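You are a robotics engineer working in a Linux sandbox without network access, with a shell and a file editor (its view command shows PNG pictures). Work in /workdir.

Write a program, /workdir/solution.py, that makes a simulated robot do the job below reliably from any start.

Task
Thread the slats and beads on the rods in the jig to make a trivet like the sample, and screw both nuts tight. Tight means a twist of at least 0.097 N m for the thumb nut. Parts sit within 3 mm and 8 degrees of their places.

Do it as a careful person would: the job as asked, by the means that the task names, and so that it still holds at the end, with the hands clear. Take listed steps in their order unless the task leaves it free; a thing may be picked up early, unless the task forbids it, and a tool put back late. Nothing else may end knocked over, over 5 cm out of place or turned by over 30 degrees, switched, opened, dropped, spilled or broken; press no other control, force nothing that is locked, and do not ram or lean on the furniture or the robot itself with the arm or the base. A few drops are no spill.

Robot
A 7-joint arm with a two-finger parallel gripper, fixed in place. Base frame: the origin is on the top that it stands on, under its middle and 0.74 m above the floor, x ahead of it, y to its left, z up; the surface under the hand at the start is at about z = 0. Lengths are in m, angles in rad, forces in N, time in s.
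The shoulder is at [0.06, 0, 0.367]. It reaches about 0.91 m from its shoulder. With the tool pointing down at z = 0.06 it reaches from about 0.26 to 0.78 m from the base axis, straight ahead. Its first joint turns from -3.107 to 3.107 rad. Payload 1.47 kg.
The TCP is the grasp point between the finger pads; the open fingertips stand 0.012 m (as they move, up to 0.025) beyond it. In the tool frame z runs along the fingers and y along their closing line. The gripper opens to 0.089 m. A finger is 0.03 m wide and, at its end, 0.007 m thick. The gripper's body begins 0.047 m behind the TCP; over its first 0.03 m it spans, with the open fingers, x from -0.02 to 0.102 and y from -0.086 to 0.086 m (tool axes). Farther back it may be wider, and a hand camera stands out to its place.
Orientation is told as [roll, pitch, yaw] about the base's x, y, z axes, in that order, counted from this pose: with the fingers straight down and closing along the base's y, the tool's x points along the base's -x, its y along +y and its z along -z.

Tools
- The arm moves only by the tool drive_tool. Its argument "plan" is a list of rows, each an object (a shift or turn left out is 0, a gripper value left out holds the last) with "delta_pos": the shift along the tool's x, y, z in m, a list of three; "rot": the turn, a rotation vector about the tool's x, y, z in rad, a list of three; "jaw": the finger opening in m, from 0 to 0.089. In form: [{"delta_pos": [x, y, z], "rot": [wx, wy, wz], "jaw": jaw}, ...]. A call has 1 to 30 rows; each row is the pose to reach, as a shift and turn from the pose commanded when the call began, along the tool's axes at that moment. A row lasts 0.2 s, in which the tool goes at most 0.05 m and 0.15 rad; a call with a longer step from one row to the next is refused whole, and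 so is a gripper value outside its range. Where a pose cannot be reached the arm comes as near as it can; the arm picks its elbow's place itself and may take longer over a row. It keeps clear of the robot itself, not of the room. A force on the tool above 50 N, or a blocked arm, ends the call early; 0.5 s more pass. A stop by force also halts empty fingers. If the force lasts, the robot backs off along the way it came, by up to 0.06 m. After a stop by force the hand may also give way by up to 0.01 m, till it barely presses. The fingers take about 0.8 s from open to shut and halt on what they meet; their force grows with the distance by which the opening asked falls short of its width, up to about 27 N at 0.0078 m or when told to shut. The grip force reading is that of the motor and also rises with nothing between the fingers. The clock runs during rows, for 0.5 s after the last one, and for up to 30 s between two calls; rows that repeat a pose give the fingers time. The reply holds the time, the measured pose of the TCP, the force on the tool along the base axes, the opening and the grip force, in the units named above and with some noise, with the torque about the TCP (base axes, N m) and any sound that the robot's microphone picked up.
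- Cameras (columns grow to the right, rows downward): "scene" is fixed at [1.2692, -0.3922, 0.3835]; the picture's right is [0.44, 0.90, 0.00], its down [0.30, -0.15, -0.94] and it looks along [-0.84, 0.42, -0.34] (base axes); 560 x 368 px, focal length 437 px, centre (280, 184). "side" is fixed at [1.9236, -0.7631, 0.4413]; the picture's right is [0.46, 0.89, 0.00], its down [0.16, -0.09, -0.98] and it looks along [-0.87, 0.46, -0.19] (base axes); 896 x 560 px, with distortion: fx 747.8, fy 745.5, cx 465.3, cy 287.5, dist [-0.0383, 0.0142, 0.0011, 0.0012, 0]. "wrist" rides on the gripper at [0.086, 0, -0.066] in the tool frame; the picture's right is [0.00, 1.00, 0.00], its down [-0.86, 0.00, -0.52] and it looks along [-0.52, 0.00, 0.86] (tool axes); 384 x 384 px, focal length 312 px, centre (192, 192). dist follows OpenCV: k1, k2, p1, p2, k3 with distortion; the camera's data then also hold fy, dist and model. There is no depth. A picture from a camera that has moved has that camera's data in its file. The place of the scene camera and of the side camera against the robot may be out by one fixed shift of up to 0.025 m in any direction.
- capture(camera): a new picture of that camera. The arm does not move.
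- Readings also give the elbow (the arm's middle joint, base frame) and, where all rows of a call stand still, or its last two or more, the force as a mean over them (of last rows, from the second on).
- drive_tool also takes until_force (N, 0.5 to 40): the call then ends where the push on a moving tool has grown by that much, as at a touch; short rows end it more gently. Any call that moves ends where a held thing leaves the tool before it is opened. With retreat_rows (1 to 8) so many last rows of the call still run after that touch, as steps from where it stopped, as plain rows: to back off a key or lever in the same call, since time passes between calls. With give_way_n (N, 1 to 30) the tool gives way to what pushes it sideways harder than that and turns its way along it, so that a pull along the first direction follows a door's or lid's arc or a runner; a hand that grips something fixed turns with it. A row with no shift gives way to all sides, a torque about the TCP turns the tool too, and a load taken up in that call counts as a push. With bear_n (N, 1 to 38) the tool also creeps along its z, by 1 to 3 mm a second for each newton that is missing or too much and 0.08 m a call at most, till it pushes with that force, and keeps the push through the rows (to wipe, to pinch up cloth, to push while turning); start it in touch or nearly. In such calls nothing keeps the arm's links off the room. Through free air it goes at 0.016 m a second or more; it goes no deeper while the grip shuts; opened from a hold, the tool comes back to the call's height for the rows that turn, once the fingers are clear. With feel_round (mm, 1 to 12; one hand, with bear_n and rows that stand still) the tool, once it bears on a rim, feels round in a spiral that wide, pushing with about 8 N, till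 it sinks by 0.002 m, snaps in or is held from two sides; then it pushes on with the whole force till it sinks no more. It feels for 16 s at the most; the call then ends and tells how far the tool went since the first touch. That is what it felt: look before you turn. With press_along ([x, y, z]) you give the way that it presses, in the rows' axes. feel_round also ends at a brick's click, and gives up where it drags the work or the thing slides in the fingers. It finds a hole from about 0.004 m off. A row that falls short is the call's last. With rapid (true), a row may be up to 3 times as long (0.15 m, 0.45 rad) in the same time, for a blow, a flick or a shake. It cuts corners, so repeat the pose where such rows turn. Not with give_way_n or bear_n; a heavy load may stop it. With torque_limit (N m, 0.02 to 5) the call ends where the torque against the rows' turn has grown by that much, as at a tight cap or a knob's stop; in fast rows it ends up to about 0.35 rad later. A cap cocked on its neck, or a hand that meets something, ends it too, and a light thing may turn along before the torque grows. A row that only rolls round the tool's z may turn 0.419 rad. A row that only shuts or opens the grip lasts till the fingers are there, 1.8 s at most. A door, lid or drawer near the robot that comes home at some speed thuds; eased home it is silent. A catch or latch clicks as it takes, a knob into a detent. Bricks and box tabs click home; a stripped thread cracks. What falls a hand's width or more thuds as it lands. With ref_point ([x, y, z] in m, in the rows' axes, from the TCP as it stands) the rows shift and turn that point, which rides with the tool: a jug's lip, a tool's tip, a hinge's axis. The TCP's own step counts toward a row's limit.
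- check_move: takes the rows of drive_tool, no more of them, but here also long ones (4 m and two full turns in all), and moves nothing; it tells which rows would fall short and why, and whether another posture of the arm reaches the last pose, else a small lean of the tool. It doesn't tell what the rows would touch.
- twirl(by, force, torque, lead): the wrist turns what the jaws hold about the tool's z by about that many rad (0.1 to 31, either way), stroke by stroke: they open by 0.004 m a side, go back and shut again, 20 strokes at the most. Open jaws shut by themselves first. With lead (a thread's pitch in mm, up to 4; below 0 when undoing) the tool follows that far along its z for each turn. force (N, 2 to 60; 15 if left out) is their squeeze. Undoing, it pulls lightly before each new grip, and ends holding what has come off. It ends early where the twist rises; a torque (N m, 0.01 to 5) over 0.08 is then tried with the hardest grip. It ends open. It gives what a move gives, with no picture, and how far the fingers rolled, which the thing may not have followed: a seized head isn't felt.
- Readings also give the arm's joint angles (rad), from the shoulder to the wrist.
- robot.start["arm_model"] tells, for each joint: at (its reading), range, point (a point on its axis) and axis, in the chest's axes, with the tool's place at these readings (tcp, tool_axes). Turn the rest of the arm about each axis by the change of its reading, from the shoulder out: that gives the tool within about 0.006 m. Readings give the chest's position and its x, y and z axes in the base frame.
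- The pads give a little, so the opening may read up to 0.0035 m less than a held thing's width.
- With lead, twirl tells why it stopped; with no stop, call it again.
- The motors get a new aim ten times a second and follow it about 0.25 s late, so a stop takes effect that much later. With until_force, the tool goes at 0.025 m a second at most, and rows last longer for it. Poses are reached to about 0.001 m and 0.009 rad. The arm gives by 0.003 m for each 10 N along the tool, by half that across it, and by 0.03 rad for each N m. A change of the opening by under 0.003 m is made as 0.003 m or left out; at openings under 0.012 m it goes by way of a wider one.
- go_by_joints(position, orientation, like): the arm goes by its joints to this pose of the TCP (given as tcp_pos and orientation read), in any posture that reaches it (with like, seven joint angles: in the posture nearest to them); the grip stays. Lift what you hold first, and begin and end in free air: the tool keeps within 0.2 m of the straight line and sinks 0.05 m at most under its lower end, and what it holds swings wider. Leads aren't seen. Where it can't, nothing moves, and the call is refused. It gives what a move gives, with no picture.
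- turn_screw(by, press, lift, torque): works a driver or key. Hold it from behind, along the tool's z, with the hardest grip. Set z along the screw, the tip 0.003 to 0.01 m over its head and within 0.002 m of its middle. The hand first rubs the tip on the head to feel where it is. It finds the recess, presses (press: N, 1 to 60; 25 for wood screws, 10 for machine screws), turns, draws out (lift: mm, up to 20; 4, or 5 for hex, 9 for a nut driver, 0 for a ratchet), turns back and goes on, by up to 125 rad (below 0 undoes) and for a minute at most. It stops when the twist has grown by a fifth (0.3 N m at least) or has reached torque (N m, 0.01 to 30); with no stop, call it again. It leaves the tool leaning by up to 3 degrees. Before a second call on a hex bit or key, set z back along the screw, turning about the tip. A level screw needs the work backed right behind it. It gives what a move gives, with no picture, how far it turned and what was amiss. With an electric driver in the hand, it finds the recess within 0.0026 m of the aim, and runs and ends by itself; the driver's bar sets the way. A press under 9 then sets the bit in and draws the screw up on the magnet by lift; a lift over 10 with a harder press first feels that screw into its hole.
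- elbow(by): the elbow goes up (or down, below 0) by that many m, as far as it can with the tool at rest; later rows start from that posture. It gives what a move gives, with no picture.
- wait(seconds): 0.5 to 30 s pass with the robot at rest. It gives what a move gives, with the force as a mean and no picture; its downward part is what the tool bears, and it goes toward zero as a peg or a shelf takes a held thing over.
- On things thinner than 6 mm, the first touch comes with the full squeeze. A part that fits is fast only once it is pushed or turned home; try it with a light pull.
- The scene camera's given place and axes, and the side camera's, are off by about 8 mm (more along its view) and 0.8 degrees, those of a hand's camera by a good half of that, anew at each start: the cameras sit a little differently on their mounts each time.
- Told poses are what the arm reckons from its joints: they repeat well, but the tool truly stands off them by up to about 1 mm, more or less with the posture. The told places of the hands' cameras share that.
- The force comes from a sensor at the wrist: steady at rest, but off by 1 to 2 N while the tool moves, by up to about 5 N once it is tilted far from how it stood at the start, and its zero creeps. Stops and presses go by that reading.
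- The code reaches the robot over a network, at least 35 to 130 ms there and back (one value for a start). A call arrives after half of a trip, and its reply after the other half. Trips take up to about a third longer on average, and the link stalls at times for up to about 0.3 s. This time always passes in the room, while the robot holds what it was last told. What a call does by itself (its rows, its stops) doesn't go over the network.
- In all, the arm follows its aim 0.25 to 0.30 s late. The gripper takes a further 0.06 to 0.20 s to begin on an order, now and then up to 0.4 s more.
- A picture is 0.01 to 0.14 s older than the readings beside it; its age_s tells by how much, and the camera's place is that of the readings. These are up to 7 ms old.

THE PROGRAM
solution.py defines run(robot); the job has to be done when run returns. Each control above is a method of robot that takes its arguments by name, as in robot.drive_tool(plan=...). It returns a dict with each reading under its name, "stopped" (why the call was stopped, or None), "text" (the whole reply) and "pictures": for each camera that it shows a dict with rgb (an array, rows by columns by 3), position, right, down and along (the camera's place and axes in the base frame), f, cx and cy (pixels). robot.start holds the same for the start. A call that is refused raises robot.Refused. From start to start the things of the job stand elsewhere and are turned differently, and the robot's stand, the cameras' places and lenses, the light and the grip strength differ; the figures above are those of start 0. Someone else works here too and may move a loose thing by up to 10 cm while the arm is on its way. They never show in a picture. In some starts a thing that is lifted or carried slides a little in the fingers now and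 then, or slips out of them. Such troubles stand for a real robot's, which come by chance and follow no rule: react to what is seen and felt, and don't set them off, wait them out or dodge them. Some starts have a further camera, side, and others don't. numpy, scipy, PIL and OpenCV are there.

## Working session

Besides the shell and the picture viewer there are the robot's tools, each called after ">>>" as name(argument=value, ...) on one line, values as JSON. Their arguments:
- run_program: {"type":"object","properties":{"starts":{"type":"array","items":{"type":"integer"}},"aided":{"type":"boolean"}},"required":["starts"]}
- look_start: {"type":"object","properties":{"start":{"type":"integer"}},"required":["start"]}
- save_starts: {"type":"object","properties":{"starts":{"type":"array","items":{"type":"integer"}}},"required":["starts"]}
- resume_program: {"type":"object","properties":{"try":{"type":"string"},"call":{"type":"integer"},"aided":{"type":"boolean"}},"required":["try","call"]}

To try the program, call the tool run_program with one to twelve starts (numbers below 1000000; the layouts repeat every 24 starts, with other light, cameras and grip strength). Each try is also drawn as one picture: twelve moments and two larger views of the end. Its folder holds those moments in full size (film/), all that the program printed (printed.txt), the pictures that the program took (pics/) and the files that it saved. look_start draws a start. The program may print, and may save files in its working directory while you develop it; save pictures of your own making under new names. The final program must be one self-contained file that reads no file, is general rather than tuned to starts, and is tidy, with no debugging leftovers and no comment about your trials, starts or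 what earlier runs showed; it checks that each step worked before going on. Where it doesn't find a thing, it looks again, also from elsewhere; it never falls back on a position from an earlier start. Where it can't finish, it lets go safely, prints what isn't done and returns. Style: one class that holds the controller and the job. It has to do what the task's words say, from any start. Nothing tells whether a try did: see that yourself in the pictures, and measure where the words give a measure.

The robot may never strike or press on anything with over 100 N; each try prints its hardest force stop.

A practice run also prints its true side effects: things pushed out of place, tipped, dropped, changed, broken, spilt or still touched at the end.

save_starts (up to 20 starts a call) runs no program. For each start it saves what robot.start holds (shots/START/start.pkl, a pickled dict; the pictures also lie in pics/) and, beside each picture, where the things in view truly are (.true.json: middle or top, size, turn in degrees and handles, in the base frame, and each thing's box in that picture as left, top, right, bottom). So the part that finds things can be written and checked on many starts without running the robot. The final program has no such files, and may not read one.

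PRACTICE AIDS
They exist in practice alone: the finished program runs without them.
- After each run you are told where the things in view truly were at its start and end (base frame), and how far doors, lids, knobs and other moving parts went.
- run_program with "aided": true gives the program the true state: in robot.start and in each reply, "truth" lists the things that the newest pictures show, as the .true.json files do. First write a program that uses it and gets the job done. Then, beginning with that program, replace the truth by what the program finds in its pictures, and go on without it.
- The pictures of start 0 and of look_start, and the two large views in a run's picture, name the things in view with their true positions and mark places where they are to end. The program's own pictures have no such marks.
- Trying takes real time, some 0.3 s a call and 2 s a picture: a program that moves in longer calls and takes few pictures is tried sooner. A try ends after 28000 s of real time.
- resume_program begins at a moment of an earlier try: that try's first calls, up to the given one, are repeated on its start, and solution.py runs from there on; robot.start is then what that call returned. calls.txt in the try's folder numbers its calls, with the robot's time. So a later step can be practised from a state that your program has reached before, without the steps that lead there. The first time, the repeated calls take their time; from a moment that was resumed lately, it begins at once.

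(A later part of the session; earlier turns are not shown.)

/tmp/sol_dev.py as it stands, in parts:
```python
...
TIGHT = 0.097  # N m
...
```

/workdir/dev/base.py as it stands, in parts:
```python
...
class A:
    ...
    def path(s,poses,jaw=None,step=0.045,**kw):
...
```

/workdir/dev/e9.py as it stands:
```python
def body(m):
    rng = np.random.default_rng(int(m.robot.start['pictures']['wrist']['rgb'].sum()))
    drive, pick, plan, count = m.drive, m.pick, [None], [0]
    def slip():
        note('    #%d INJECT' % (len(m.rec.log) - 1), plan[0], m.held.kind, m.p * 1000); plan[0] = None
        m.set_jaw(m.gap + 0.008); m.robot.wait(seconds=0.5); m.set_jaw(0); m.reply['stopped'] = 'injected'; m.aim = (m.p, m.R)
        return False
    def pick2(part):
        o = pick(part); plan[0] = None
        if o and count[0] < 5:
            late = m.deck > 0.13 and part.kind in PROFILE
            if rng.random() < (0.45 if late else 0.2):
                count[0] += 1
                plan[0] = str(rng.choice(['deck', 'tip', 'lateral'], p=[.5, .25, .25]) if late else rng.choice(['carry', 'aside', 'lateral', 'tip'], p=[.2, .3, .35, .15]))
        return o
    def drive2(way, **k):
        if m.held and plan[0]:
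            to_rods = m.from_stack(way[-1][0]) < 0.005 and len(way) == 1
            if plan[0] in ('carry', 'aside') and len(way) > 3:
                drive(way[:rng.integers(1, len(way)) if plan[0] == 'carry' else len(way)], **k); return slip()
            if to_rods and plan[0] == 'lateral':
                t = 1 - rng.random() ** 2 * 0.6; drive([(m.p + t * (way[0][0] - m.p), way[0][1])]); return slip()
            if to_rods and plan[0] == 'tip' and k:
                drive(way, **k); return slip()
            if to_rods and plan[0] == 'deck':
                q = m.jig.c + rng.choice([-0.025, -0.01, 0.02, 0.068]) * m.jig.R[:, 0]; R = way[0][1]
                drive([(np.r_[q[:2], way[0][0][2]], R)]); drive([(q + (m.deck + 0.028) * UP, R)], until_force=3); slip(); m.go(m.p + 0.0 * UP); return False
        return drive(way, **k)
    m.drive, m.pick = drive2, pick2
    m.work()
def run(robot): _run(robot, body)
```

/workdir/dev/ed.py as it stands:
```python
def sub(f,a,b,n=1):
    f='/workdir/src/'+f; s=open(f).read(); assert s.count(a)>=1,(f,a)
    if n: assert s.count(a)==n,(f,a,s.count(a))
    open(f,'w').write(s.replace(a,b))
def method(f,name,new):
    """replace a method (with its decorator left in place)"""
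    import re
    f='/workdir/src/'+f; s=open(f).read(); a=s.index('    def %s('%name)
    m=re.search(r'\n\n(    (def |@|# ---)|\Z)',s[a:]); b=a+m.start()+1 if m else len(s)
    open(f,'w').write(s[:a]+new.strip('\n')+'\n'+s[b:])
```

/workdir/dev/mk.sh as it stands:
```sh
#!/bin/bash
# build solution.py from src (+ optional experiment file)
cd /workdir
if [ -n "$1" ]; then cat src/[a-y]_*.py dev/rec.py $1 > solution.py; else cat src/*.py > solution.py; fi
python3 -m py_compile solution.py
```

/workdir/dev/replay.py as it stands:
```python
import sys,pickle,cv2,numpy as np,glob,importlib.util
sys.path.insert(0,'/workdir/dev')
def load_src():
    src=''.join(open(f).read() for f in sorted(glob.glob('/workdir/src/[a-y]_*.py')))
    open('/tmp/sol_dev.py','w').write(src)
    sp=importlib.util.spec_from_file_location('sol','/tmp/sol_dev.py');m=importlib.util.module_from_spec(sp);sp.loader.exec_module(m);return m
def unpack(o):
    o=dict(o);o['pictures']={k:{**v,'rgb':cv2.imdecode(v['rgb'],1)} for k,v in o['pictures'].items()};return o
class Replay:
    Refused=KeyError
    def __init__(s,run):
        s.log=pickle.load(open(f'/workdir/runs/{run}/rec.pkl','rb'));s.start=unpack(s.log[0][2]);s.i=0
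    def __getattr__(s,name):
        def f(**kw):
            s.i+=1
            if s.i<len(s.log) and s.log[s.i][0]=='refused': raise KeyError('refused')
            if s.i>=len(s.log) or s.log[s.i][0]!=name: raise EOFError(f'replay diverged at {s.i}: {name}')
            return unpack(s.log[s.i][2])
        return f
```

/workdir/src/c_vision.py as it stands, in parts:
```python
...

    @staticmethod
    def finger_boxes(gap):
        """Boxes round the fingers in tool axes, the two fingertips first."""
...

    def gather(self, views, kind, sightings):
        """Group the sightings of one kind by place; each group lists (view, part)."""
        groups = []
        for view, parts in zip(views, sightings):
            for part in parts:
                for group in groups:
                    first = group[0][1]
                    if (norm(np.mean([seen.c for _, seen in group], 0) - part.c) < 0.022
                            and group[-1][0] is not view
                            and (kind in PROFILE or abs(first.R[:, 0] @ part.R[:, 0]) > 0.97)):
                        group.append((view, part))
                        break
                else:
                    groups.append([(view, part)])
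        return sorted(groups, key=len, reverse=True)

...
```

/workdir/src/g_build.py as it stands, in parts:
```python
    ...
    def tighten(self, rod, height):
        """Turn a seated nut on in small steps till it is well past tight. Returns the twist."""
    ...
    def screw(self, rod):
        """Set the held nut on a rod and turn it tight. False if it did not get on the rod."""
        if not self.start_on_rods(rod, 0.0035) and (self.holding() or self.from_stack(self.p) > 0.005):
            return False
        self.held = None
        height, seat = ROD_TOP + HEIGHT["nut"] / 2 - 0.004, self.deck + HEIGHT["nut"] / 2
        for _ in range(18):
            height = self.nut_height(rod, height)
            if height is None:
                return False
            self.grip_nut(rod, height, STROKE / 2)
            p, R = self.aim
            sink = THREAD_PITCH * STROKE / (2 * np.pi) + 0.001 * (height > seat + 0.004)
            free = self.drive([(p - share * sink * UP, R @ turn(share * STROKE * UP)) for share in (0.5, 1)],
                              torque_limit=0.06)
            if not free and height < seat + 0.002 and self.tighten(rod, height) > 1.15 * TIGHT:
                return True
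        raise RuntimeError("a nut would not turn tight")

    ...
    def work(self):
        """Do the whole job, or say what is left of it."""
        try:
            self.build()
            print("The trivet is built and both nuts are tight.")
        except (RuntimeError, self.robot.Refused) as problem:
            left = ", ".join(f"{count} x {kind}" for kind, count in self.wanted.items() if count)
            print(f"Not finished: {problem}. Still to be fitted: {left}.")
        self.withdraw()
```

View /workdir/view/dbg.png

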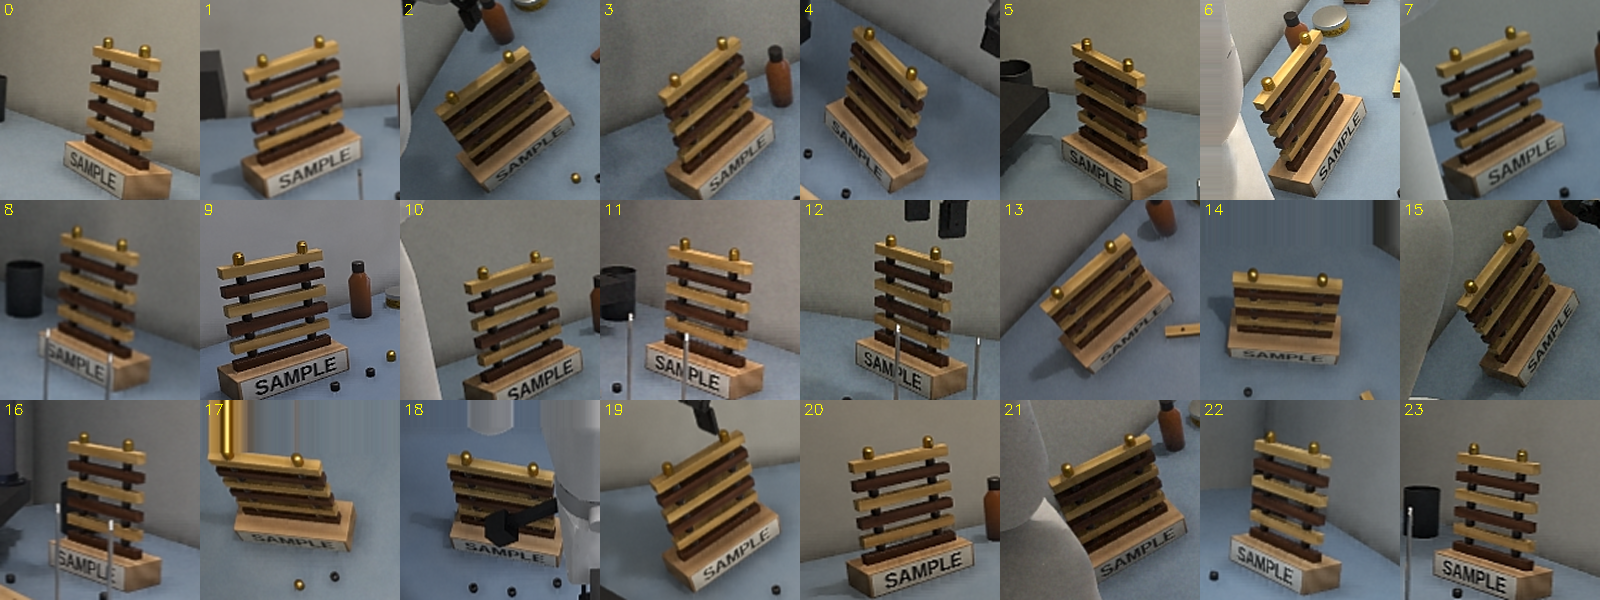

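```bash
cd /workdir/dev; python3 - <<'E'
from ed import *
sub('c_vision.py','''    def gather(self, views, kind, sightings):''','''    @staticmethod
    def gather(views, kind, sightings):''')
sub('g_build.py','''            if not free and height < seat + 0.002 and self.tighten(rod, height) > 1.15 * TIGHT:
                return True
''','''            twist = self.tighten(rod, height) if not free and height < seat + 0.002 else 0
            if twist > 1.15 * TIGHT:
                print(f"A nut is tight, with a twist of {twist:.3f} N m.")
                return True
''')
sub('g_build.py','''        except (RuntimeError, self.robot.Refused) as problem:''','''        except Exception as problem:''')
E
sed 's/^    m.work()$/    m.build()\n    for rod in m.rods:\n        m.travel(rod + 0.22 * UP, hand(bearing(rod - SHOULDER)), jaw=0.024); h = m.nut_height(rod, m.deck + 0.0086); y = lambda: [(t["centre"], t["yaw"]) for t in m.robot.capture(camera="wrist").get("truth", []) if "nut" in t["name"]]\n        note("RETEST before", y()); m.tighten(rod, h); note("RETEST after", y())\n    m.withdraw()/' e9.py > e10.py; tail -8 e10.py; cd ..; dev/mk.sh dev/e10.py
```

```text
        return drive(way, **k)
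    m.drive, m.pick = drive2, pick2
    m.build()
    for rod in m.rods:
        m.travel(rod + 0.22 * UP, hand(bearing(rod - SHOULDER)), jaw=0.024); h = m.nut_height(rod, m.deck + 0.0086); y = lambda: [(t["centre"], t["yaw"]) for t in m.robot.capture(camera="wrist").get("truth", []) if "nut" in t["name"]]
        note("RETEST before", y()); m.tighten(rod, h); note("RETEST after", y())
    m.withdraw()
def run(robot): _run(robot, body)
```

>>> run_program(starts=[65,66,67,69,71,72,73,76,81,83], aided=true)

```text
start 65: the program ran to its end; ended at 1016 s after 694 calls; force stops 0; side effects: tv base is still touched; picture: runs/023_start65/film.png
truly, at the start (base frame, m): black bead middle [0.462, 0.002, 0.006], turned -22.0 degrees; black bead middle [0.396, 0.221, 0.006], turned -96.0 degrees; pale slat middle [0.888, -0.024, 0.015], turned 79.0 degrees; black bead middle [0.505, -0.026, 0.006], turned -12.0 degrees; black bead middle [0.692, -0.058, 0.006], turned -145.0 degrees; dark slat middle [0.709, 0.058, 0.009], turned -89.0 degrees; black bead middle [0.517, 0.142, 0.006], turned -79.0 degrees; black bead middle [0.519, 0.236, 0.006], turned -94.0 degrees; pale slat middle [0.756, -0.118, 0.008], turned 1.0 degrees; black bead middle [0.506, 0.01, 0.006], turned 46.0 degrees; black bead middle [0.531, 0.272, 0.006], turned 11.0 degrees; dark slat middle [0.826, 0.247, 0.008], turned -15.0 degrees; black bead middle [0.62, 0.155, 0.006], turned -34.0 degrees; black bead middle [0.496, -0.13, 0.006], turned 112.0 degrees; pale slat middle [0.749, 0.012, 0.008], turned -92.0 degrees; thumb nut middle [0.244, 0.053, 0.009], turned 177.0 degrees
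truly, at the end (base frame, m): black bead middle [0.627, 0.078, 0.061], turned -23.0 degrees; black bead middle [0.531, 0.078, 0.115], turned -83.0 degrees; pale slat middle [0.579, 0.078, 0.157], turned 0.0 degrees; black bead middle [0.531, 0.078, 0.088], turned -20.0 degrees; black bead middle [0.627, 0.078, 0.088], turned -146.0 degrees; dark slat middle [0.579, 0.078, 0.074], turned -180.0 degrees; black bead middle [0.627, 0.078, 0.115], turned -158.0 degrees; pale slat middle [0.579, 0.078, 0.102], turned 0.0 degrees; black bead middle [0.532, 0.078, 0.033], turned 51.0 degrees; black bead middle [0.531, 0.078, 0.143], turned -23.0 degrees; dark slat middle [0.579, 0.078, 0.129], turned 0.0 degrees; black bead middle [0.627, 0.078, 0.033], turned -61.0 degrees; black bead middle [0.627, 0.078, 0.143], turned 126.0 degrees; pale slat middle [0.58, 0.078, 0.047], turned -180.0 degrees; thumb nut middle [0.244, 0.053, 0.009], turned 177.0 degrees; thumb nut middle [0.637, 0.079, 0.173], turned 34.0 degrees
EXC RuntimeError: the nut on the rod could not be gripped

start 66: the program ran to its end; ended at 1423 s after 912 calls; force stops 0; side effects: none; picture: runs/023_start66/film.png
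truly, at the start (base frame, m): black bead middle [0.201, -0.146, 0.018], turned 106.0 degrees; black bead middle [0.299, -0.259, 0.006], turned 81.0 degrees; pale slat middle [0.724, -0.2, 0.018], turned 56.0 degrees; black bead middle [0.277, 0.055, 0.006], turned 121.0 degrees; black bead middle [0.375, -0.059, 0.006], turned -84.0 degrees; dark slat middle [0.783, -0.048, 0.015], turned -139.0 degrees; black bead middle [0.412, 0.062, 0.006], turned 140.0 degrees; black bead middle [0.412, -0.183, 0.006], turned -121.0 degrees; pale slat middle [0.531, -0.18, 0.008], turned -2.0 degrees; black bead middle [0.339, 0.047, 0.006], turned 57.0 degrees; black bead middle [0.442, -0.134, 0.006], turned -77.0 degrees; dark slat middle [0.8, 0.122, 0.008], turned -152.0 degrees; black bead middle [0.197, -0.192, 0.018], turned -2.0 degrees; black bead middle [0.506, 0.095, 0.006], turned 28.0 degrees; pale slat middle [0.582, 0.108, 0.008], turned 121.0 degrees; thumb nut middle [0.192, -0.077, 0.021], turned 9.0 degrees
truly, at the end (base frame, m): black bead middle [0.483, -0.072, 0.143], turned 157.0 degrees; black bead middle [0.578, -0.073, 0.116], turned 101.0 degrees; pale slat middle [0.531, -0.073, 0.102], turned 0.0 degrees; black bead middle [0.483, -0.072, 0.116], turned 111.0 degrees; black bead middle [0.578, -0.072, 0.033], turned -56.0 degrees; dark slat middle [0.53, -0.072, 0.075], turned 179.0 degrees; black bead middle [0.578, -0.072, 0.061], turned -132.0 degrees; black bead middle [0.482, -0.072, 0.061], turned -108.0 degrees; pale slat middle [0.53, -0.072, 0.047], turned 0.0 degrees; black bead middle [0.483, -0.072, 0.088], turned 54.0 degrees; black bead middle [0.482, -0.072, 0.033], turned -24.0 degrees; dark slat middle [0.531, -0.072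, 0.13], turned 180.0 degrees; black bead middle [0.578, -0.072, 0.143], turned 66.0 degrees; black bead middle [0.578, -0.072, 0.088], turned 11.0 degrees; pale slat middle [0.53, -0.073, 0.157], turned 180.0 degrees; thumb nut middle [0.578, -0.072, 0.173], turned -38.0 degrees
A nut is tight, with a twist of 0.160 N m.
A nut is tight, with a twist of 0.170 N m.

start 67: the program ran to its end; ended at 1813 s after 1242 calls; force stops 0; side effects: none; picture: runs/023_start67/film.png
truly, at the start (base frame, m): black bead middle [0.324, 0.287, 0.006], turned 131.0 degrees; black bead middle [0.403, 0.122, 0.006], turned 154.0 degrees; pale slat middle [0.705, 0.438, 0.014], turned 15.0 degrees; black bead middle [0.519, 0.307, 0.006], turned -174.0 degrees; black bead middle [0.419, 0.255, 0.006], turned -136.0 degrees; dark slat middle [0.592, 0.358, 0.008], turned -18.0 degrees; black bead middle [0.318, 0.054, 0.006], turned 109.0 degrees; black bead middle [0.334, 0.516, 0.006], turned -145.0 degrees; pale slat middle [0.357, 0.599, 0.008], turned 163.0 degrees; black bead middle [0.452, 0.298, 0.006], turned 71.0 degrees; black bead middle [0.304, 0.446, 0.006], turned 118.0 degrees; dark slat middle [0.527, 0.536, 0.015], turned -160.0 degrees; black bead middle [0.297, 0.364, 0.006], turned 73.0 degrees; black bead middle [0.199, 0.391, 0.006], turned -132.0 degrees; pale slat middle [0.474, 0.684, 0.008], turned 0.0 degrees; thumb nut middle [0.461, 0.242, 0.009], turned 128.0 degrees
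truly, at the end (base frame, m): black bead middle [0.392, 0.361, 0.033], turned -180.0 degrees; black bead middle [0.392, 0.361, 0.143], turned 179.0 degrees; pale slat middle [0.426, 0.395, 0.102], turned 45.0 degrees; black bead middle [0.391, 0.361, 0.088], turned -163.0 degrees; black bead middle [0.459, 0.428, 0.061], turned -109.0 degrees; dark slat middle [0.426, 0.395, 0.13], turned 45.0 degrees; black bead middle [0.46, 0.428, 0.143], turned 146.0 degrees; black bead middle [0.46, 0.428, 0.088], turned -171.0 degrees; pale slat middle [0.425, 0.395, 0.047], turned -135.0 degrees; black bead middle [0.392, 0.361, 0.061], turned 75.0 degrees; black bead middle [0.46, 0.428, 0.116], turned -68.0 degrees; dark slat middle [0.425, 0.395, 0.075], turned -135.0 degrees; black bead middle [0.459, 0.429, 0.033], turned 76.0 degrees; black bead middle [0.392, 0.361, 0.116], turned -158.0 degrees; pale slat middle [0.426, 0.394, 0.157], turned 45.0 degrees; thumb nut middle [0.391, 0.361, 0.173], turned 78.0 degrees
A nut is tight, with a twist of 0.143 N m.
A nut is tight, with a twist of 0.143 N m.

start 69: the program ran to its end; ended at 1586 s after 1049 calls; force stops 0; side effects: none; picture: runs/023_start69/film.png
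truly, at the start (base frame, m): black bead middle [0.287, -0.296, 0.006], turned 146.0 degrees; black bead middle [0.11, -0.501, 0.006], turned -49.0 degrees; pale slat middle [0.213, -0.52, 0.008], turned 85.0 degrees; black bead middle [0.187, -0.42, 0.006], turned -72.0 degrees; black bead middle [0.283, -0.244, 0.006], turned -98.0 degrees; dark slat middle [0.357, -0.51, 0.008], turned -144.0 degrees; black bead middle [0.347, -0.33, 0.006], turned -26.0 degrees; black bead middle [0.15, -0.058, 0.006], turned 5.0 degrees; pale slat middle [0.428, -0.274, 0.008], turned 21.0 degrees; black bead middle [0.127, -0.324, 0.018], turned -97.0 degrees; black bead middle [0.201, -0.087, 0.006], turned -125.0 degrees; dark slat middle [0.36, -0.673, 0.013], turned 152.0 degrees; black bead middle [0.058, -0.303, 0.018], turned 116.0 degrees; black bead middle [0.358, -0.236, 0.006], turned 95.0 degrees; pale slat middle [0.51, -0.427, 0.008], turned -45.0 degrees; thumb nut middle [0.148, -0.47, 0.009], turned -152.0 degrees
truly, at the end (base frame, m): black bead middle [0.255, -0.356, 0.033], turned 3.0 degrees; black bead middle [0.322, -0.424, 0.116], turned -9.0 degrees; pale slat middle [0.288, -0.391, 0.157], turned 135.0 degrees; black bead middle [0.322, -0.424, 0.061], turned -11.0 degrees; black bead middle [0.255, -0.356, 0.061], turned -106.0 degrees; dark slat middle [0.288, -0.39, 0.075], turned -45.0 degrees; black bead middle [0.322, -0.424, 0.033], turned 68.0 degrees; black bead middle [0.322, -0.424, 0.143], turned -33.0 degrees; pale slat middle [0.289, -0.39, 0.102], turned -45.0 degrees; black bead middle [0.255, -0.356, 0.088], turned -83.0 degrees; black bead middle [0.255, -0.356, 0.143], turned -139.0 degrees; dark slat middle [0.289, -0.391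, 0.13], turned 135.0 degrees; black bead middle [0.255, -0.356, 0.116], turned 158.0 degrees; black bead middle [0.322, -0.424, 0.088], turned 90.0 degrees; pale slat middle [0.288, -0.39, 0.047], turned -45.0 degrees; thumb nut middle [0.322, -0.424, 0.173], turned 148.0 degrees
A nut is tight, with a twist of 0.150 N m.
A nut is tight, with a twist of 0.150 N m.

start 71: the program ran to its end; ended at 1730 s after 1155 calls; force stops 0; side effects: none; picture: runs/023_start71/film.png
truly, at the start (base frame, m): black bead middle [0.515, -0.157, 0.006], turned 100.0 degrees; black bead middle [0.282, -0.178, 0.006], turned -89.0 degrees; pale slat middle [0.795, -0.108, 0.015], turned -54.0 degrees; black bead middle [0.53, -0.091, 0.006], turned -161.0 degrees; black bead middle [0.573, 0.13, 0.006], turned -78.0 degrees; dark slat middle [0.677, -0.082, 0.008], turned 65.0 degrees; black bead middle [0.242, 0.205, 0.006], turned 87.0 degrees; black bead middle [0.188, 0.133, 0.006], turned 1.0 degrees; pale slat middle [0.868, 0.007, 0.017], turned 173.0 degrees; black bead middle [0.478, 0.184, 0.006], turned -139.0 degrees; black bead middle [0.407, 0.216, 0.006], turned -59.0 degrees; dark slat middle [0.585, 0.271, 0.008], turned 162.0 degrees; black bead middle [0.518, 0.124, 0.006], turned -165.0 degrees; black bead middle [0.147, 0.001, 0.006], turned 21.0 degrees; pale slat middle [0.765, 0.149, 0.008], turned -159.0 degrees; thumb nut middle [0.515, 0.201, 0.009], turned 98.0 degrees
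truly, at the end (base frame, m): black bead middle [0.482, 0.028, 0.088], turned 106.0 degrees; black bead middle [0.482, 0.028, 0.116], turned -49.0 degrees; pale slat middle [0.53, 0.028, 0.102], turned -1.0 degrees; black bead middle [0.482, 0.028, 0.061], turned 134.0 degrees; black bead middle [0.578, 0.027, 0.033], turned -106.0 degrees; dark slat middle [0.53, 0.028, 0.075], turned 0.0 degrees; black bead middle [0.578, 0.028, 0.116], turned 68.0 degrees; black bead middle [0.482, 0.028, 0.143], turned -23.0 degrees; pale slat middle [0.53, 0.028, 0.157], turned 180.0 degrees; black bead middle [0.578, 0.028, 0.061], turned -137.0 degrees; black bead middle [0.577, 0.028, 0.088], turned -57.0 degrees; dark slat middle [0.53, 0.028, 0.13], turned 180.0 degrees; black bead middle [0.482, 0.028, 0.033], turned 180.0 degrees; black bead middle [0.578, 0.027, 0.143], turned 22.0 degrees; pale slat middle [0.53, 0.028, 0.047], turned 180.0 degrees; thumb nut middle [0.578, 0.028, 0.173], turned -37.0 degrees
A nut is tight, with a twist of 0.150 N m.
A nut is tight, with a twist of 0.170 N m.

start 72: the program ran to its end; ended at 1481 s after 957 calls; force stops 0; side effects: none; picture: runs/023_start72/film.png
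truly, at the start (base frame, m): black bead middle [0.251, 0.092, 0.006], turned 66.0 degrees; black bead middle [0.456, 0.018, 0.006], turned 8.0 degrees; pale slat middle [0.704, -0.054, 0.008], turned 92.0 degrees; black bead middle [0.41, 0.212, 0.006], turned -3.0 degrees; black bead middle [0.482, 0.194, 0.006], turned -43.0 degrees; dark slat middle [0.794, -0.06, 0.014], turned 118.0 degrees; black bead middle [0.604, 0.22, 0.006], turned -6.0 degrees; black bead middle [0.52, 0.158, 0.006], turned 45.0 degrees; pale slat middle [0.892, -0.053, 0.017], turned -107.0 degrees; black bead middle [0.399, -0.101, 0.006], turned -10.0 degrees; black bead middle [0.578, -0.063, 0.006], turned -160.0 degrees; dark slat middle [0.86, 0.115, 0.015], turned -68.0 degrees; black bead middle [0.656, -0.008, 0.006], turned 95.0 degrees; black bead middle [0.53, -0.012, 0.006], turned 117.0 degrees; pale slat middle [0.744, 0.219, 0.008], turned 18.0 degrees; thumb nut middle [0.64, 0.239, 0.009], turned -168.0 degrees
truly, at the end (base frame, m): black bead middle [0.627, 0.077, 0.143], turned 78.0 degrees; black bead middle [0.627, 0.077, 0.061], turned 90.0 degrees; pale slat middle [0.58, 0.078, 0.047], turned 180.0 degrees; black bead middle [0.532, 0.078, 0.116], turned -32.0 degrees; black bead middle [0.627, 0.077, 0.116], turned -67.0 degrees; dark slat middle [0.58, 0.078, 0.075], turned 180.0 degrees; black bead middle [0.627, 0.077, 0.088], turned -30.0 degrees; black bead middle [0.531, 0.078, 0.033], turned -4.0 degrees; pale slat middle [0.58, 0.077, 0.157], turned 180.0 degrees; black bead middle [0.532, 0.078, 0.143], turned 16.0 degrees; black bead middle [0.532, 0.078, 0.088], turned -177.0 degrees; dark slat middle [0.58, 0.078, 0.13], turned 0.0 degrees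; black bead middle [0.628, 0.078, 0.033], turned 116.0 degrees; black bead middle [0.532, 0.078, 0.061], turned 134.0 degrees; pale slat middle [0.58, 0.078, 0.102], turned 0.0 degrees; thumb nut middle [0.628, 0.078, 0.173], turned 69.0 degrees
A nut is tight, with a twist of 0.152 N m.
A nut is tight, with a twist of 0.158 N m.

start 73: the program ran to its end; ended at 1575 s after 1025 calls; force stops 0; side effects: none; picture: runs/023_start73/film.png
truly, at the start (base frame, m): black bead middle [0.389, -0.2, 0.006], turned -42.0 degrees; black bead middle [0.304, -0.259, 0.006], turned 152.0 degrees; pale slat middle [0.761, -0.263, 0.008], turned 4.0 degrees; black bead middle [0.441, -0.188, 0.006], turned -135.0 degrees; black bead middle [0.393, 0.066, 0.006], turned 100.0 degrees; dark slat middle [0.773, 0.105, 0.008], turned -18.0 degrees; black bead middle [0.337, 0.072, 0.006], turned 82.0 degrees; black bead middle [0.39, -0.006, 0.006], turned -20.0 degrees; pale slat middle [0.62, -0.166, 0.008], turned 101.0 degrees; black bead middle [0.349, -0.114, 0.006], turned -112.0 degrees; black bead middle [0.502, 0.097, 0.006], turned 152.0 degrees; dark slat middle [0.827, 0.013, 0.015], turned -10.0 degrees; black bead middle [0.182, -0.284, 0.006], turned -90.0 degrees; black bead middle [0.301, -0.022, 0.018], turned 20.0 degrees; pale slat middle [0.603, 0.064, 0.008], turned 91.0 degrees; thumb nut middle [0.492, -0.027, 0.009], turned 68.0 degrees
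truly, at the end (base frame, m): black bead middle [0.433, -0.072, 0.088], turned -28.0 degrees; black bead middle [0.433, -0.072, 0.143], turned -156.0 degrees; pale slat middle [0.48, -0.073, 0.157], turned 0.0 degrees; black bead middle [0.529, -0.072, 0.061], turned -105.0 degrees; black bead middle [0.528, -0.073, 0.088], turned 89.0 degrees; dark slat middle [0.48, -0.072, 0.075], turned 0.0 degrees; black bead middle [0.433, -0.072, 0.116], turned 67.0 degrees; black bead middle [0.432, -0.072, 0.033], turned 77.0 degrees; pale slat middle [0.481, -0.072, 0.047], turned 180.0 degrees; black bead middle [0.529, -0.072, 0.033], turned -90.0 degrees; black bead middle [0.528, -0.073, 0.116], turned 142.0 degrees; dark slat middle [0.481, -0.072, 0.13], turned 0.0 degrees; black bead middle [0.528, -0.073, 0.143], turned -23.0 degrees; black bead middle [0.433, -0.072, 0.061], turned -4.0 degrees; pale slat middle [0.481, -0.072, 0.102], turned 0.0 degrees; thumb nut middle [0.528, -0.072, 0.173], turned -124.0 degrees
A nut is tight, with a twist of 0.152 N m.
A nut is tight, with a twist of 0.152 N m.

start 76: the program ran to its end; ended at 1761 s after 1133 calls; force stops 0; side effects: none; picture: runs/023_start76/film.png
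truly, at the start (base frame, m): black bead middle [0.333, -0.237, 0.006], turned 61.0 degrees; black bead middle [0.539, -0.139, 0.006], turned 107.0 degrees; pale slat middle [0.668, -0.166, 0.013], turned -9.0 degrees; black bead middle [0.496, -0.186, 0.006], turned 9.0 degrees; black bead middle [0.164, -0.06, 0.006], turned 12.0 degrees; dark slat middle [0.584, -0.28, 0.008], turned -177.0 degrees; black bead middle [0.368, 0.042, 0.006], turned 173.0 degrees; black bead middle [0.402, -0.132, 0.006], turned 174.0 degrees; pale slat middle [0.778, -0.047, 0.018], turned 12.0 degrees; black bead middle [0.18, -0.103, 0.006], turned -109.0 degrees; black bead middle [0.436, -0.174, 0.006], turned 92.0 degrees; dark slat middle [0.577, 0.076, 0.008], turned 146.0 degrees; black bead middle [0.14, -0.181, 0.006], turned 77.0 degrees; black bead middle [0.271, 0.062, 0.006], turned 136.0 degrees; pale slat middle [0.729, 0.101, 0.008], turned 74.0 degrees; thumb nut middle [0.26, -0.113, 0.021], turned -176.0 degrees
truly, at the end (base frame, m): black bead middle [0.482, -0.072, 0.033], turned 127.0 degrees; pale slat middle [0.53, -0.072, 0.047], turned 0.0 degrees; black bead middle [0.578, -0.073, 0.061], turned 15.0 degrees; black bead middle [0.482, -0.072, 0.143], turned 22.0 degrees; dark slat middle [0.53, -0.072, 0.13], turned 180.0 degrees; black bead middle [0.578, -0.073, 0.033], turned -156.0 degrees; pale slat middle [0.53, -0.072, 0.102], turned 0.0 degrees; black bead middle [0.482, -0.072, 0.061], turned 92.0 degrees; dark slat middle [0.53, -0.072, 0.075], turned 179.0 degrees; pale slat middle [0.53, -0.073, 0.157], turned 0.0 degrees; thumb nut middle [0.482, -0.072, 0.173], turned 134.0 degrees; thumb nut middle [0.578, -0.072, 0.173], turned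 102.0 degrees; rod frame middle [0.53, -0.072, 0.094], turned 0.0 degrees; slat rest middle [0.795, -0.077, 0.005], turned -2.0 degrees; peg board middle [0.294, -0.093, 0.009], turned -2.0 degrees; sample trivet middle [0.338, 0.146, 0.106], turned -14.0 degrees
A nut is tight, with a twist of 0.173 N m.
A nut is tight, with a twist of 0.172 N m.

start 81: the program ran to its end; ended at 2063 s after 1349 calls; force stops 0; side effects: none; picture: runs/023_start81/film.png
truly, at the start (base frame, m): black bead middle [0.416, 0.133, 0.006], turned 139.0 degrees; black bead middle [0.61, 0.095, 0.006], turned -176.0 degrees; pale slat middle [0.835, -0.186, 0.013], turned 17.0 degrees; black bead middle [0.499, -0.132, 0.006], turned -136.0 degrees; black bead middle [0.382, -0.187, 0.006], turned -168.0 degrees; dark slat middle [0.564, -0.085, 0.008], turned 179.0 degrees; black bead middle [0.532, 0.092, 0.006], turned 165.0 degrees; black bead middle [0.255, -0.138, 0.007], turned 89.0 degrees; pale slat middle [0.862, -0.051, 0.018], turned -158.0 degrees; black bead middle [0.239, -0.083, 0.006], turned 108.0 degrees; black bead middle [0.571, -0.142, 0.006], turned 180.0 degrees; dark slat middle [0.821, 0.056, 0.016], turned 21.0 degrees; black bead middle [0.323, 0.11, 0.006], turned 25.0 degrees; black bead middle [0.482, 0.131, 0.006], turned -18.0 degrees; pale slat middle [0.753, 0.209, 0.008], turned -164.0 degrees; thumb nut middle [0.408, -0.097, 0.021], turned -122.0 degrees
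truly, at the end (base frame, m): black bead middle [0.628, -0.023, 0.088], turned 160.0 degrees; black bead middle [0.533, -0.022, 0.061], turned 158.0 degrees; pale slat middle [0.58, -0.022, 0.102], turned -1.0 degrees; black bead middle [0.532, -0.021, 0.033], turned -87.0 degrees; black bead middle [0.533, -0.022, 0.116], turned -91.0 degrees; dark slat middle [0.58, -0.022, 0.075], turned 179.0 degrees; black bead middle [0.628, -0.023, 0.033], turned 129.0 degrees; black bead middle [0.628, -0.023, 0.143], turned -113.0 degrees; pale slat middle [0.58, -0.022, 0.047], turned 179.0 degrees; black bead middle [0.533, -0.022, 0.143], turned 131.0 degrees; black bead middle [0.533, -0.022, 0.088], turned -69.0 degrees; dark slat middle [0.581, -0.022, 0.13], turned 0.0 degrees; black bead middle [0.628, -0.023, 0.116], turned -1.0 degrees; black bead middle [0.628, -0.023, 0.061], turned -12.0 degrees; pale slat middle [0.58, -0.023, 0.157], turned 180.0 degrees; thumb nut middle [0.532, -0.022, 0.173], turned 148.0 degrees
A nut is tight, with a twist of 0.202 N m.
A nut is tight, with a twist of 0.170 N m.

start 83: the program ran to its end; ended at 2250 s after 1507 calls; force stops 0; side effects: none; picture: runs/023_start83/film.png
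truly, at the start (base frame, m): black bead middle [0.424, 0.029, 0.006], turned 37.0 degrees; black bead middle [0.244, -0.234, 0.006], turned -64.0 degrees; pale slat middle [0.528, -0.175, 0.008], turned -35.0 degrees; black bead middle [0.172, -0.164, 0.006], turned -118.0 degrees; black bead middle [0.41, -0.185, 0.006], turned -104.0 degrees; dark slat middle [0.71, -0.186, 0.014], turned -84.0 degrees; black bead middle [0.417, -0.226, 0.006], turned 166.0 degrees; black bead middle [0.648, 0.021, 0.006], turned -21.0 degrees; pale slat middle [0.863, -0.174, 0.013], turned 117.0 degrees; black bead middle [0.139, -0.244, 0.006], turned 144.0 degrees; black bead middle [0.394, -0.123, 0.006], turned -68.0 degrees; dark slat middle [0.861, -0.066, 0.016], turned 3.0 degrees; black bead middle [0.493, 0.063, 0.006], turned 127.0 degrees; black bead middle [0.331, 0.036, 0.006], turned -129.0 degrees; pale slat middle [0.631, 0.111, 0.008], turned 142.0 degrees; thumb nut middle [0.524, -0.258, 0.009], turned -129.0 degrees
truly, at the end (base frame, m): black bead middle [0.578, -0.072, 0.061], turned -22.0 degrees; black bead middle [0.577, -0.072, 0.116], turned 22.0 degrees; pale slat middle [0.53, -0.072, 0.047], turned 0.0 degrees; black bead middle [0.482, -0.072, 0.143], turned -68.0 degrees; black bead middle [0.482, -0.072, 0.061], turned -51.0 degrees; dark slat middle [0.53, -0.072, 0.075], turned 0.0 degrees; black bead middle [0.578, -0.072, 0.088], turned -141.0 degrees; black bead middle [0.577, -0.072, 0.033], turned 3.0 degrees; pale slat middle [0.53, -0.072, 0.157], turned 179.0 degrees; black bead middle [0.578, -0.072, 0.143], turned -147.0 degrees; black bead middle [0.481, -0.072, 0.033], turned -53.0 degrees; dark slat middle [0.53, -0.072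, 0.13], turned 0.0 degrees; black bead middle [0.482, -0.072, 0.088], turned 104.0 degrees; black bead middle [0.482, -0.072, 0.116], turned -139.0 degrees; pale slat middle [0.53, -0.072, 0.102], turned -180.0 degrees; thumb nut middle [0.482, -0.072, 0.173], turned -169.0 degrees
A nut is tight, with a twist of 0.150 N m.
A nut is tight, with a twist of 0.140 N m.
```

```bash
cd /workdir; tail -32 runs/023_start65/notes.txt | cut -c1-170 | grep -v '^  *\(File\|return\|try\|\^\)' | head -24; for s in 66 67 69 73 83; do tail -12 runs/023_start$s/notes.txt | grep -E 'RETEST|tighten' | sed 's/.*tighten([^)]*)//; s/grip.*//' | tail -6| cut -c1-170; done
```

```text
#677 pick(nut[339.2 219.8   8.6] y0 t0 m0.90 h0.00 v5) -> True gap 14.7 held nut[-0.6  0.  19.7] y45 t0 m0.90 h0.00 v5 
  #679 check_held() -> True nut[-0.6  0.  19.7] y6 t0 m0.97 h0.00 v5 
    #681 INJECT deck nut [648.   77.5 192.3]
    #686 drive stopped at [632.8  77.9 196.9] aim [532.52  77.97 208.3 ] F [ 1.9 -0.3  0.7] stopped in row 1: the force on the tool changed by as much as was asked; the c
    #687 drive stopped at [634.1  77.9 195.3] aim [632.8  77.9 187.4] F [ 2.4 -0.2  1.3] stopped in row 4: the force on the tool changed by as much as was asked; the comm
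    #688 TEXT the tool went since the first touch: [0.0038, 0.0008, -0.0034]
  #688 feel_for_hole() -> True [637.4  78.7 192.6] chest axes: [[1.0, 0.0, 0.0001], [0.0, 1.0, 0.0], [-0.0001, 0.0, 1.0]] 
 #688 start_on_rods([531.9  78.    0. ], 0.0035) -> True  
 #691 nut_height([531.9  78.    0. ], 0.1786) -> 0.1784  
Traceback (most recent call last):
RuntimeError: the nut on the rod could not be gripped

RETEST before [([0.578, -0.072, 0.173], -36.0)]
 -> 0.1550 0.09 0.10 0.13 0.15 0.15 
RETEST after [([0.578, -0.072, 0.173], -36.0)]
RETEST before [([0.578, -0.072, 0.173], -36.0)]
 -> 0.1550 0.06 0.09 0.12 0.12 0.15 0.17 
RETEST after [([0.578, -0.072, 0.173], -38.0)]
RETEST before [([0.392, 0.361, 0.173], 87.0)]
 -> 0.1400 0.07 0.06 0.04 0.03 0.03 0.04 0.01 0.01 -0.01 0.01 -0.02 -0.03 -0.04 -0.04 -0.02 0.01 0.04 0.09 0.10 0.12 0.13 0.11 0.14 0.09 0.10 0.10 0.11 0.10 0.08 0.08 0.0
RETEST after [([0.391, 0.361, 0.173], 78.0)]
RETEST before [([0.391, 0.361, 0.173], 78.0)]
 -> 0.1525 0.14 0.10 0.10 0.11 0.13 0.08 0.08 0.10 0.08 0.07 0.08 0.08 0.06 0.05 0.05 0.06 0.04 0.03 0.02 0.03 0.01 0.00 0.00 -0.01 -0.05 -0.04 -0.04 -0.05 -0.01 0.03 0.0
RETEST after [([0.391, 0.361, 0.173], 78.0)]
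RETEST before [([0.323, -0.425, 0.173], 154.0), ([0.255, -0.356, 0.173], 98.0)]
 -> 0.1600 0.16 0.17 0.16 0.19 0.25 
RETEST after [([0.323, -0.424, 0.173], 154.0)]
RETEST before [([0.323, -0.424, 0.173], 154.0), ([0.255, -0.356, 0.173], 91.0)]
 -> 0.1500 0.18 0.14 0.14 0.13 0.14 0.12 0.11 0.11 0.12 0.10 0.08 0.09 0.08 0.08 0.06 0.06 0.06 0.04 0.02 -0.01 0.03 0.07 0.10 0.12 0.15 0.16 0.17 0.18 0.19 
RETEST after [([0.322, -0.424, 0.173], 148.0), ([0.255, -0.356, 0.173], 91.0)]
RETEST before [([0.528, -0.072, 0.173], -123.0)]
 -> 0.1475 -0.01 -0.03 -0.02 -0.02 0.00 0.03 0.06 0.09 0.08 0.10 0.13 0.15 
RETEST after [([0.528, -0.072, 0.173], -123.0)]
RETEST before [([0.528, -0.072, 0.173], -123.0)]
 -> 0.1500 0.13 0.13 
RETEST after [([0.528, -0.072, 0.173], -124.0)]
RETEST before [([0.482, -0.072, 0.173], -159.0)]
 -> 0.1600 0.11 0.10 0.11 0.12 0.09 0.08 0.08 0.09 0.07 0.06 0.06 0.06 0.06 0.05 0.02 0.02 0.03 0.01 0.00 -0.03 0.00 0.01 0.07 0.08 0.10 0.13 0.08 0.14 0.13 0.14 0.14 0.1
RETEST after [([0.482, -0.072, 0.173], -169.0)]
RETEST before [([0.482, -0.072, 0.173], -169.0)]
 -> 0.1500 0.07 0.06 0.07 0.06 0.04 0.04 0.03 0.01 0.02 0.01 -0.01 0.02 0.06 0.08 0.13 0.13 0.14 0.17 0.14 0.13 0.16 0.15 0.15 0.11 0.14 0.12 0.11 0.11 0.10 0.10 0.11 0.0
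RETEST after [([0.482, -0.072, 0.173], -169.0)]
```

```bash
cd /workdir/dev; cat > /tmp/t8.py <<'E'
import sys; sys.path.insert(0,'/workdir/dev')
from replay import *
import matplotlib; 
E
python3 -c "import matplotlib" 2>&1; cat > /tmp/t8.py <<'E'
import sys; sys.path.insert(0,'/workdir/dev')
from replay import *
R=Replay(sys.argv[1]); L=R.log
isT=lambda l: l[0]=='drive_tool' and l[1]['plan'][0].get('rot')==[0,0,0.025]
i=0
while i<len(L):
    if isT(L[i]):
        j=i
        while j<len(L) and isT(L[j]): j+=1
        def nut(k):
            p=np.array(L[i][2]['tcp_pos']); T=[t for t in L[k][2].get('truth',[]) if 'nut' in t['name'] and np.hypot(*(np.array(t['centre'])-p)[:2])<0.01]
            return T[0]['yaw'] if T else None
        k0=max(k for k in range(i) if L[k][1].get('torque_limit')) 
        print('seq',i,j-i,'idle',[L[k][2]['ft_torque'][2] for k in range(i-12,i) if L[k][0]=='wait'],'yaw at limit stop',nut(k0),'before',nut(i-1))
        print('  ',' '.join('%.0f/%s'%(L[k][2]['ft_torque'][2]*100,'%.0f'%nut(k) if nut(k) is not None else '') for k in range(i,j))[:700])
        i=j
    i+=1
E
python3 /tmp/t8.py 023_start67; python3 /tmp/t8.py 023_start69
```

```text
Traceback (most recent call last):
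  File "<string>", line 1, in <module>
    import matplotlib
ModuleNotFoundError: No module named 'matplotlib'
seq 661 120 idle [-0.01, 0.0, 0.0, 0.0] yaw at limit stop 151.0 before 152.0
   -1/152 2/152 3/151 3/149 3/148 3/147 3/145 4/144 3/143 4/141 5/140 4/138 3/137 5/136 5/134 6/133 4/132 5/130 6/129 6/128 7/127 6/125 5/124 6/123 5/121 7/120 9/119 7/117 7/116 7/115 7/114 9/112 11/111 8/110 9/108 9/107 10/106 10/105 10/103 11/102 11/101 12/100 10/99 13/97 13/96 15/95 11/95 13/95 11/94 11/94 12/94 10/94 9/93 10/93 10/93 8/93 8/93 10/93 6/92 7/92 3/92 4/92 4/92 4/92 0/92 1/92 -1/92 0/92 -1/92 -2/92 -2/93 -5/93 -4/93 -1/93 3/93 5/92 10/92 7/92 13/92 15/91 12/91 11/91 13/91 12/90 11/90 10/90 9/90 6/90 9/89 9/89 7/89 6/89 8/89 7/89 7/89 4/89 3/89 5/89 3/89 2/89 0/89 -1/89 0/89 -2/89 -3/89 -2/89 -4/89 -1/89 3/89 6/89 8/89 11/88 12/88 14/88 16/88 12/87 11/87 11/87 14/87 11/86
seq 864 120 idle [-0.01, -0.01, -0.01, -0.02] yaw at limit stop None before None
   1/ 1/ 2/ 4/ 2/ 2/ 2/ 3/ 4/ 3/ 4/ 5/ 4/ 4/ 5/ 3/ 5/ 5/ 3/ 4/ 7/ 6/ 5/ 6/ 4/ 4/ 4/ 3/ 4/ 2/ 1/ 2/ 0/ -1/ -3/ -2/ -3/ -5/ -3/ 1/ 4/ 4/ 9/ 5/ 7/ 7/ 8/ 9/ 8/ 8/ 10/ 11/ 9/ 9/ 12/ 10/ 9/ 12/ 12/ 10/ 14/ 11/ 11/ 8/ 8/ 9/ 9/ 9/ 6/ 8/ 8/ 7/ 5/ 5/ 5/ 4/ 3/ 3/ 2/ 1/ 0/ -2/ -2/ -2/ -2/ -5/ -5/ 1/ 3/ 5/ 7/ 11/ 12/ 10/ 13/ 13/ 11/ 8/ 10/ 9/ 8/ 9/ 8/ 8/ 6/ 6/ 6/ 6/ 5/ 3/ 4/ 3/ 1/ 0/ 1/ -1/ -4/ -4/ -3/ -5/
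seq 1000 120 idle [-0.01, -0.01, -0.01, -0.01] yaw at limit stop 87.0 before 87.0
   7/87 6/87 4/86 3/86 3/86 4/86 1/86 1/86 -1/86 1/86 -2/86 -3/86 -4/87 -4/87 -2/87 1/87 4/86 9/86 10/86 12/86 13/86 11/85 14/85 9/85 10/85 10/85 11/84 10/84 8/84 8/84 6/84 8/84 6/84 6/84 6/83 6/83 5/83 3/83 3/83 4/83 2/83 0/83 -1/83 -1/83 -1/83 -4/83 -4/83 -4/83 -1/83 4/83 5/83 9/83 11/83 12/83 13/83 11/82 11/82 13/82 9/82 11/82 9/81 9/81 8/81 8/81 6/81 7/81 7/81 7/81 6/81 4/81 4/81 4/81 2/81 -1/81 1/81 1/81 0/81 -2/81 -4/81 -4/81 -4/81 -3/81 -1/81 6/81 10/81 9/80 13/80 14/80 13/80 11/79 11/79 8/79 12/79 10/79 8/79 9/78 8/78 9/78 10/78 7/78 6/78 7/78 6/78 4/78 2/78 3/78 2/78 1/78 -1/78 -2/78 -1/78 -1/78 -3/78 -6/78 -4/78 1/78 5/78 7/78 9/78 13/78
seq 1137 103 idle [-0.02, -0.01, -0.01, -0.01] yaw at limit stop None before None
   14/ 10/ 10/ 11/ 13/ 8/ 8/ 10/ 8/ 7/ 8/ 8/ 6/ 5/ 5/ 6/ 4/ 3/ 2/ 3/ 1/ 0/ 0/ -1/ -5/ -4/ -4/ -5/ -1/ 3/ 6/ 8/ 9/ 12/ 12/ 15/ 10/ 11/ 12/ 8/ 9/ 10/ 8/ 8/ 7/ 7/ 7/ 5/ 4/ 4/ 4/ 2/ 1/ 0/ 0/ -2/ -2/ -3/ -3/ -4/ -6/ -2/ -1/ 3/ 7/ 9/ 10/ 18/ 12/ 7/ 10/ 10/ 9/ 9/ 9/ 9/ 8/ 6/ 5/ 6/ 6/ 5/ 3/ 4/ 2/ 3/ 0/ 0/ -1/ -2/ -4/ -3/ -3/ -7/ -5/ -3/ 3/ 5/ 7/ 9/ 13/ 16/ 14/
seq 806 35 idle [0.02, 0.02, 0.02, 0.02] yaw at limit stop 147.0 before 147.0
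   5/146 5/145 5/143 6/142 6/140 6/139 5/137 6/136 7/134 7/133 8/132 7/130 7/129 8/127 8/126 8/124 9/123 8/121 10/120 9/119 11/117 11/116 9/115 10/113 10/112 10/110 10/109 11/108 12/106 12/105 15/103 13/102 14/101 18/99 17/98
seq 924 56 idle [0.02, 0.02, 0.02, 0.02] yaw at limit stop -148.0 before -148.0
   5/-150 6/-151 5/-153 5/-154 6/-156 7/-157 6/-158 6/-160 5/-161 6/-162 6/-164 6/-165 6/-167 7/-168 6/-169 7/-171 7/-171 7/-171 5/-171 6/-171 7/-172 4/-172 3/-172 3/-172 2/-172 0/-172 2/-172 6/-172 8/-172 9/-173 7/-174 6/-176 10/-177 9/-178 8/-179 10/180 11/178 12/177 8/175 11/174 11/173 11/172 11/170 12/169 12/168 11/166 12/165 13/164 14/163 12/162 14/160 15/159 16/158 15/156 17/155 20/154
seq 996 5 idle [0.03, 0.03, 0.03, 0.03] yaw at limit stop 98.0 before 98.0
   16/96 17/95 16/94 19/92 25/91
seq 1018 29 idle [0.03, 0.03, 0.03, 0.03] yaw at limit stop -148.0 before 154.0
   18/154 14/153 14/153 13/153 14/153 12/153 11/152 11/152 12/152 10/152 8/152 9/152 8/152 8/152 6/152 6/152 6/152 4/152 2/152 -1/152 3/152 7/152 10/152 12/152 15/151 16/151 17/150 18/149 19/148
```

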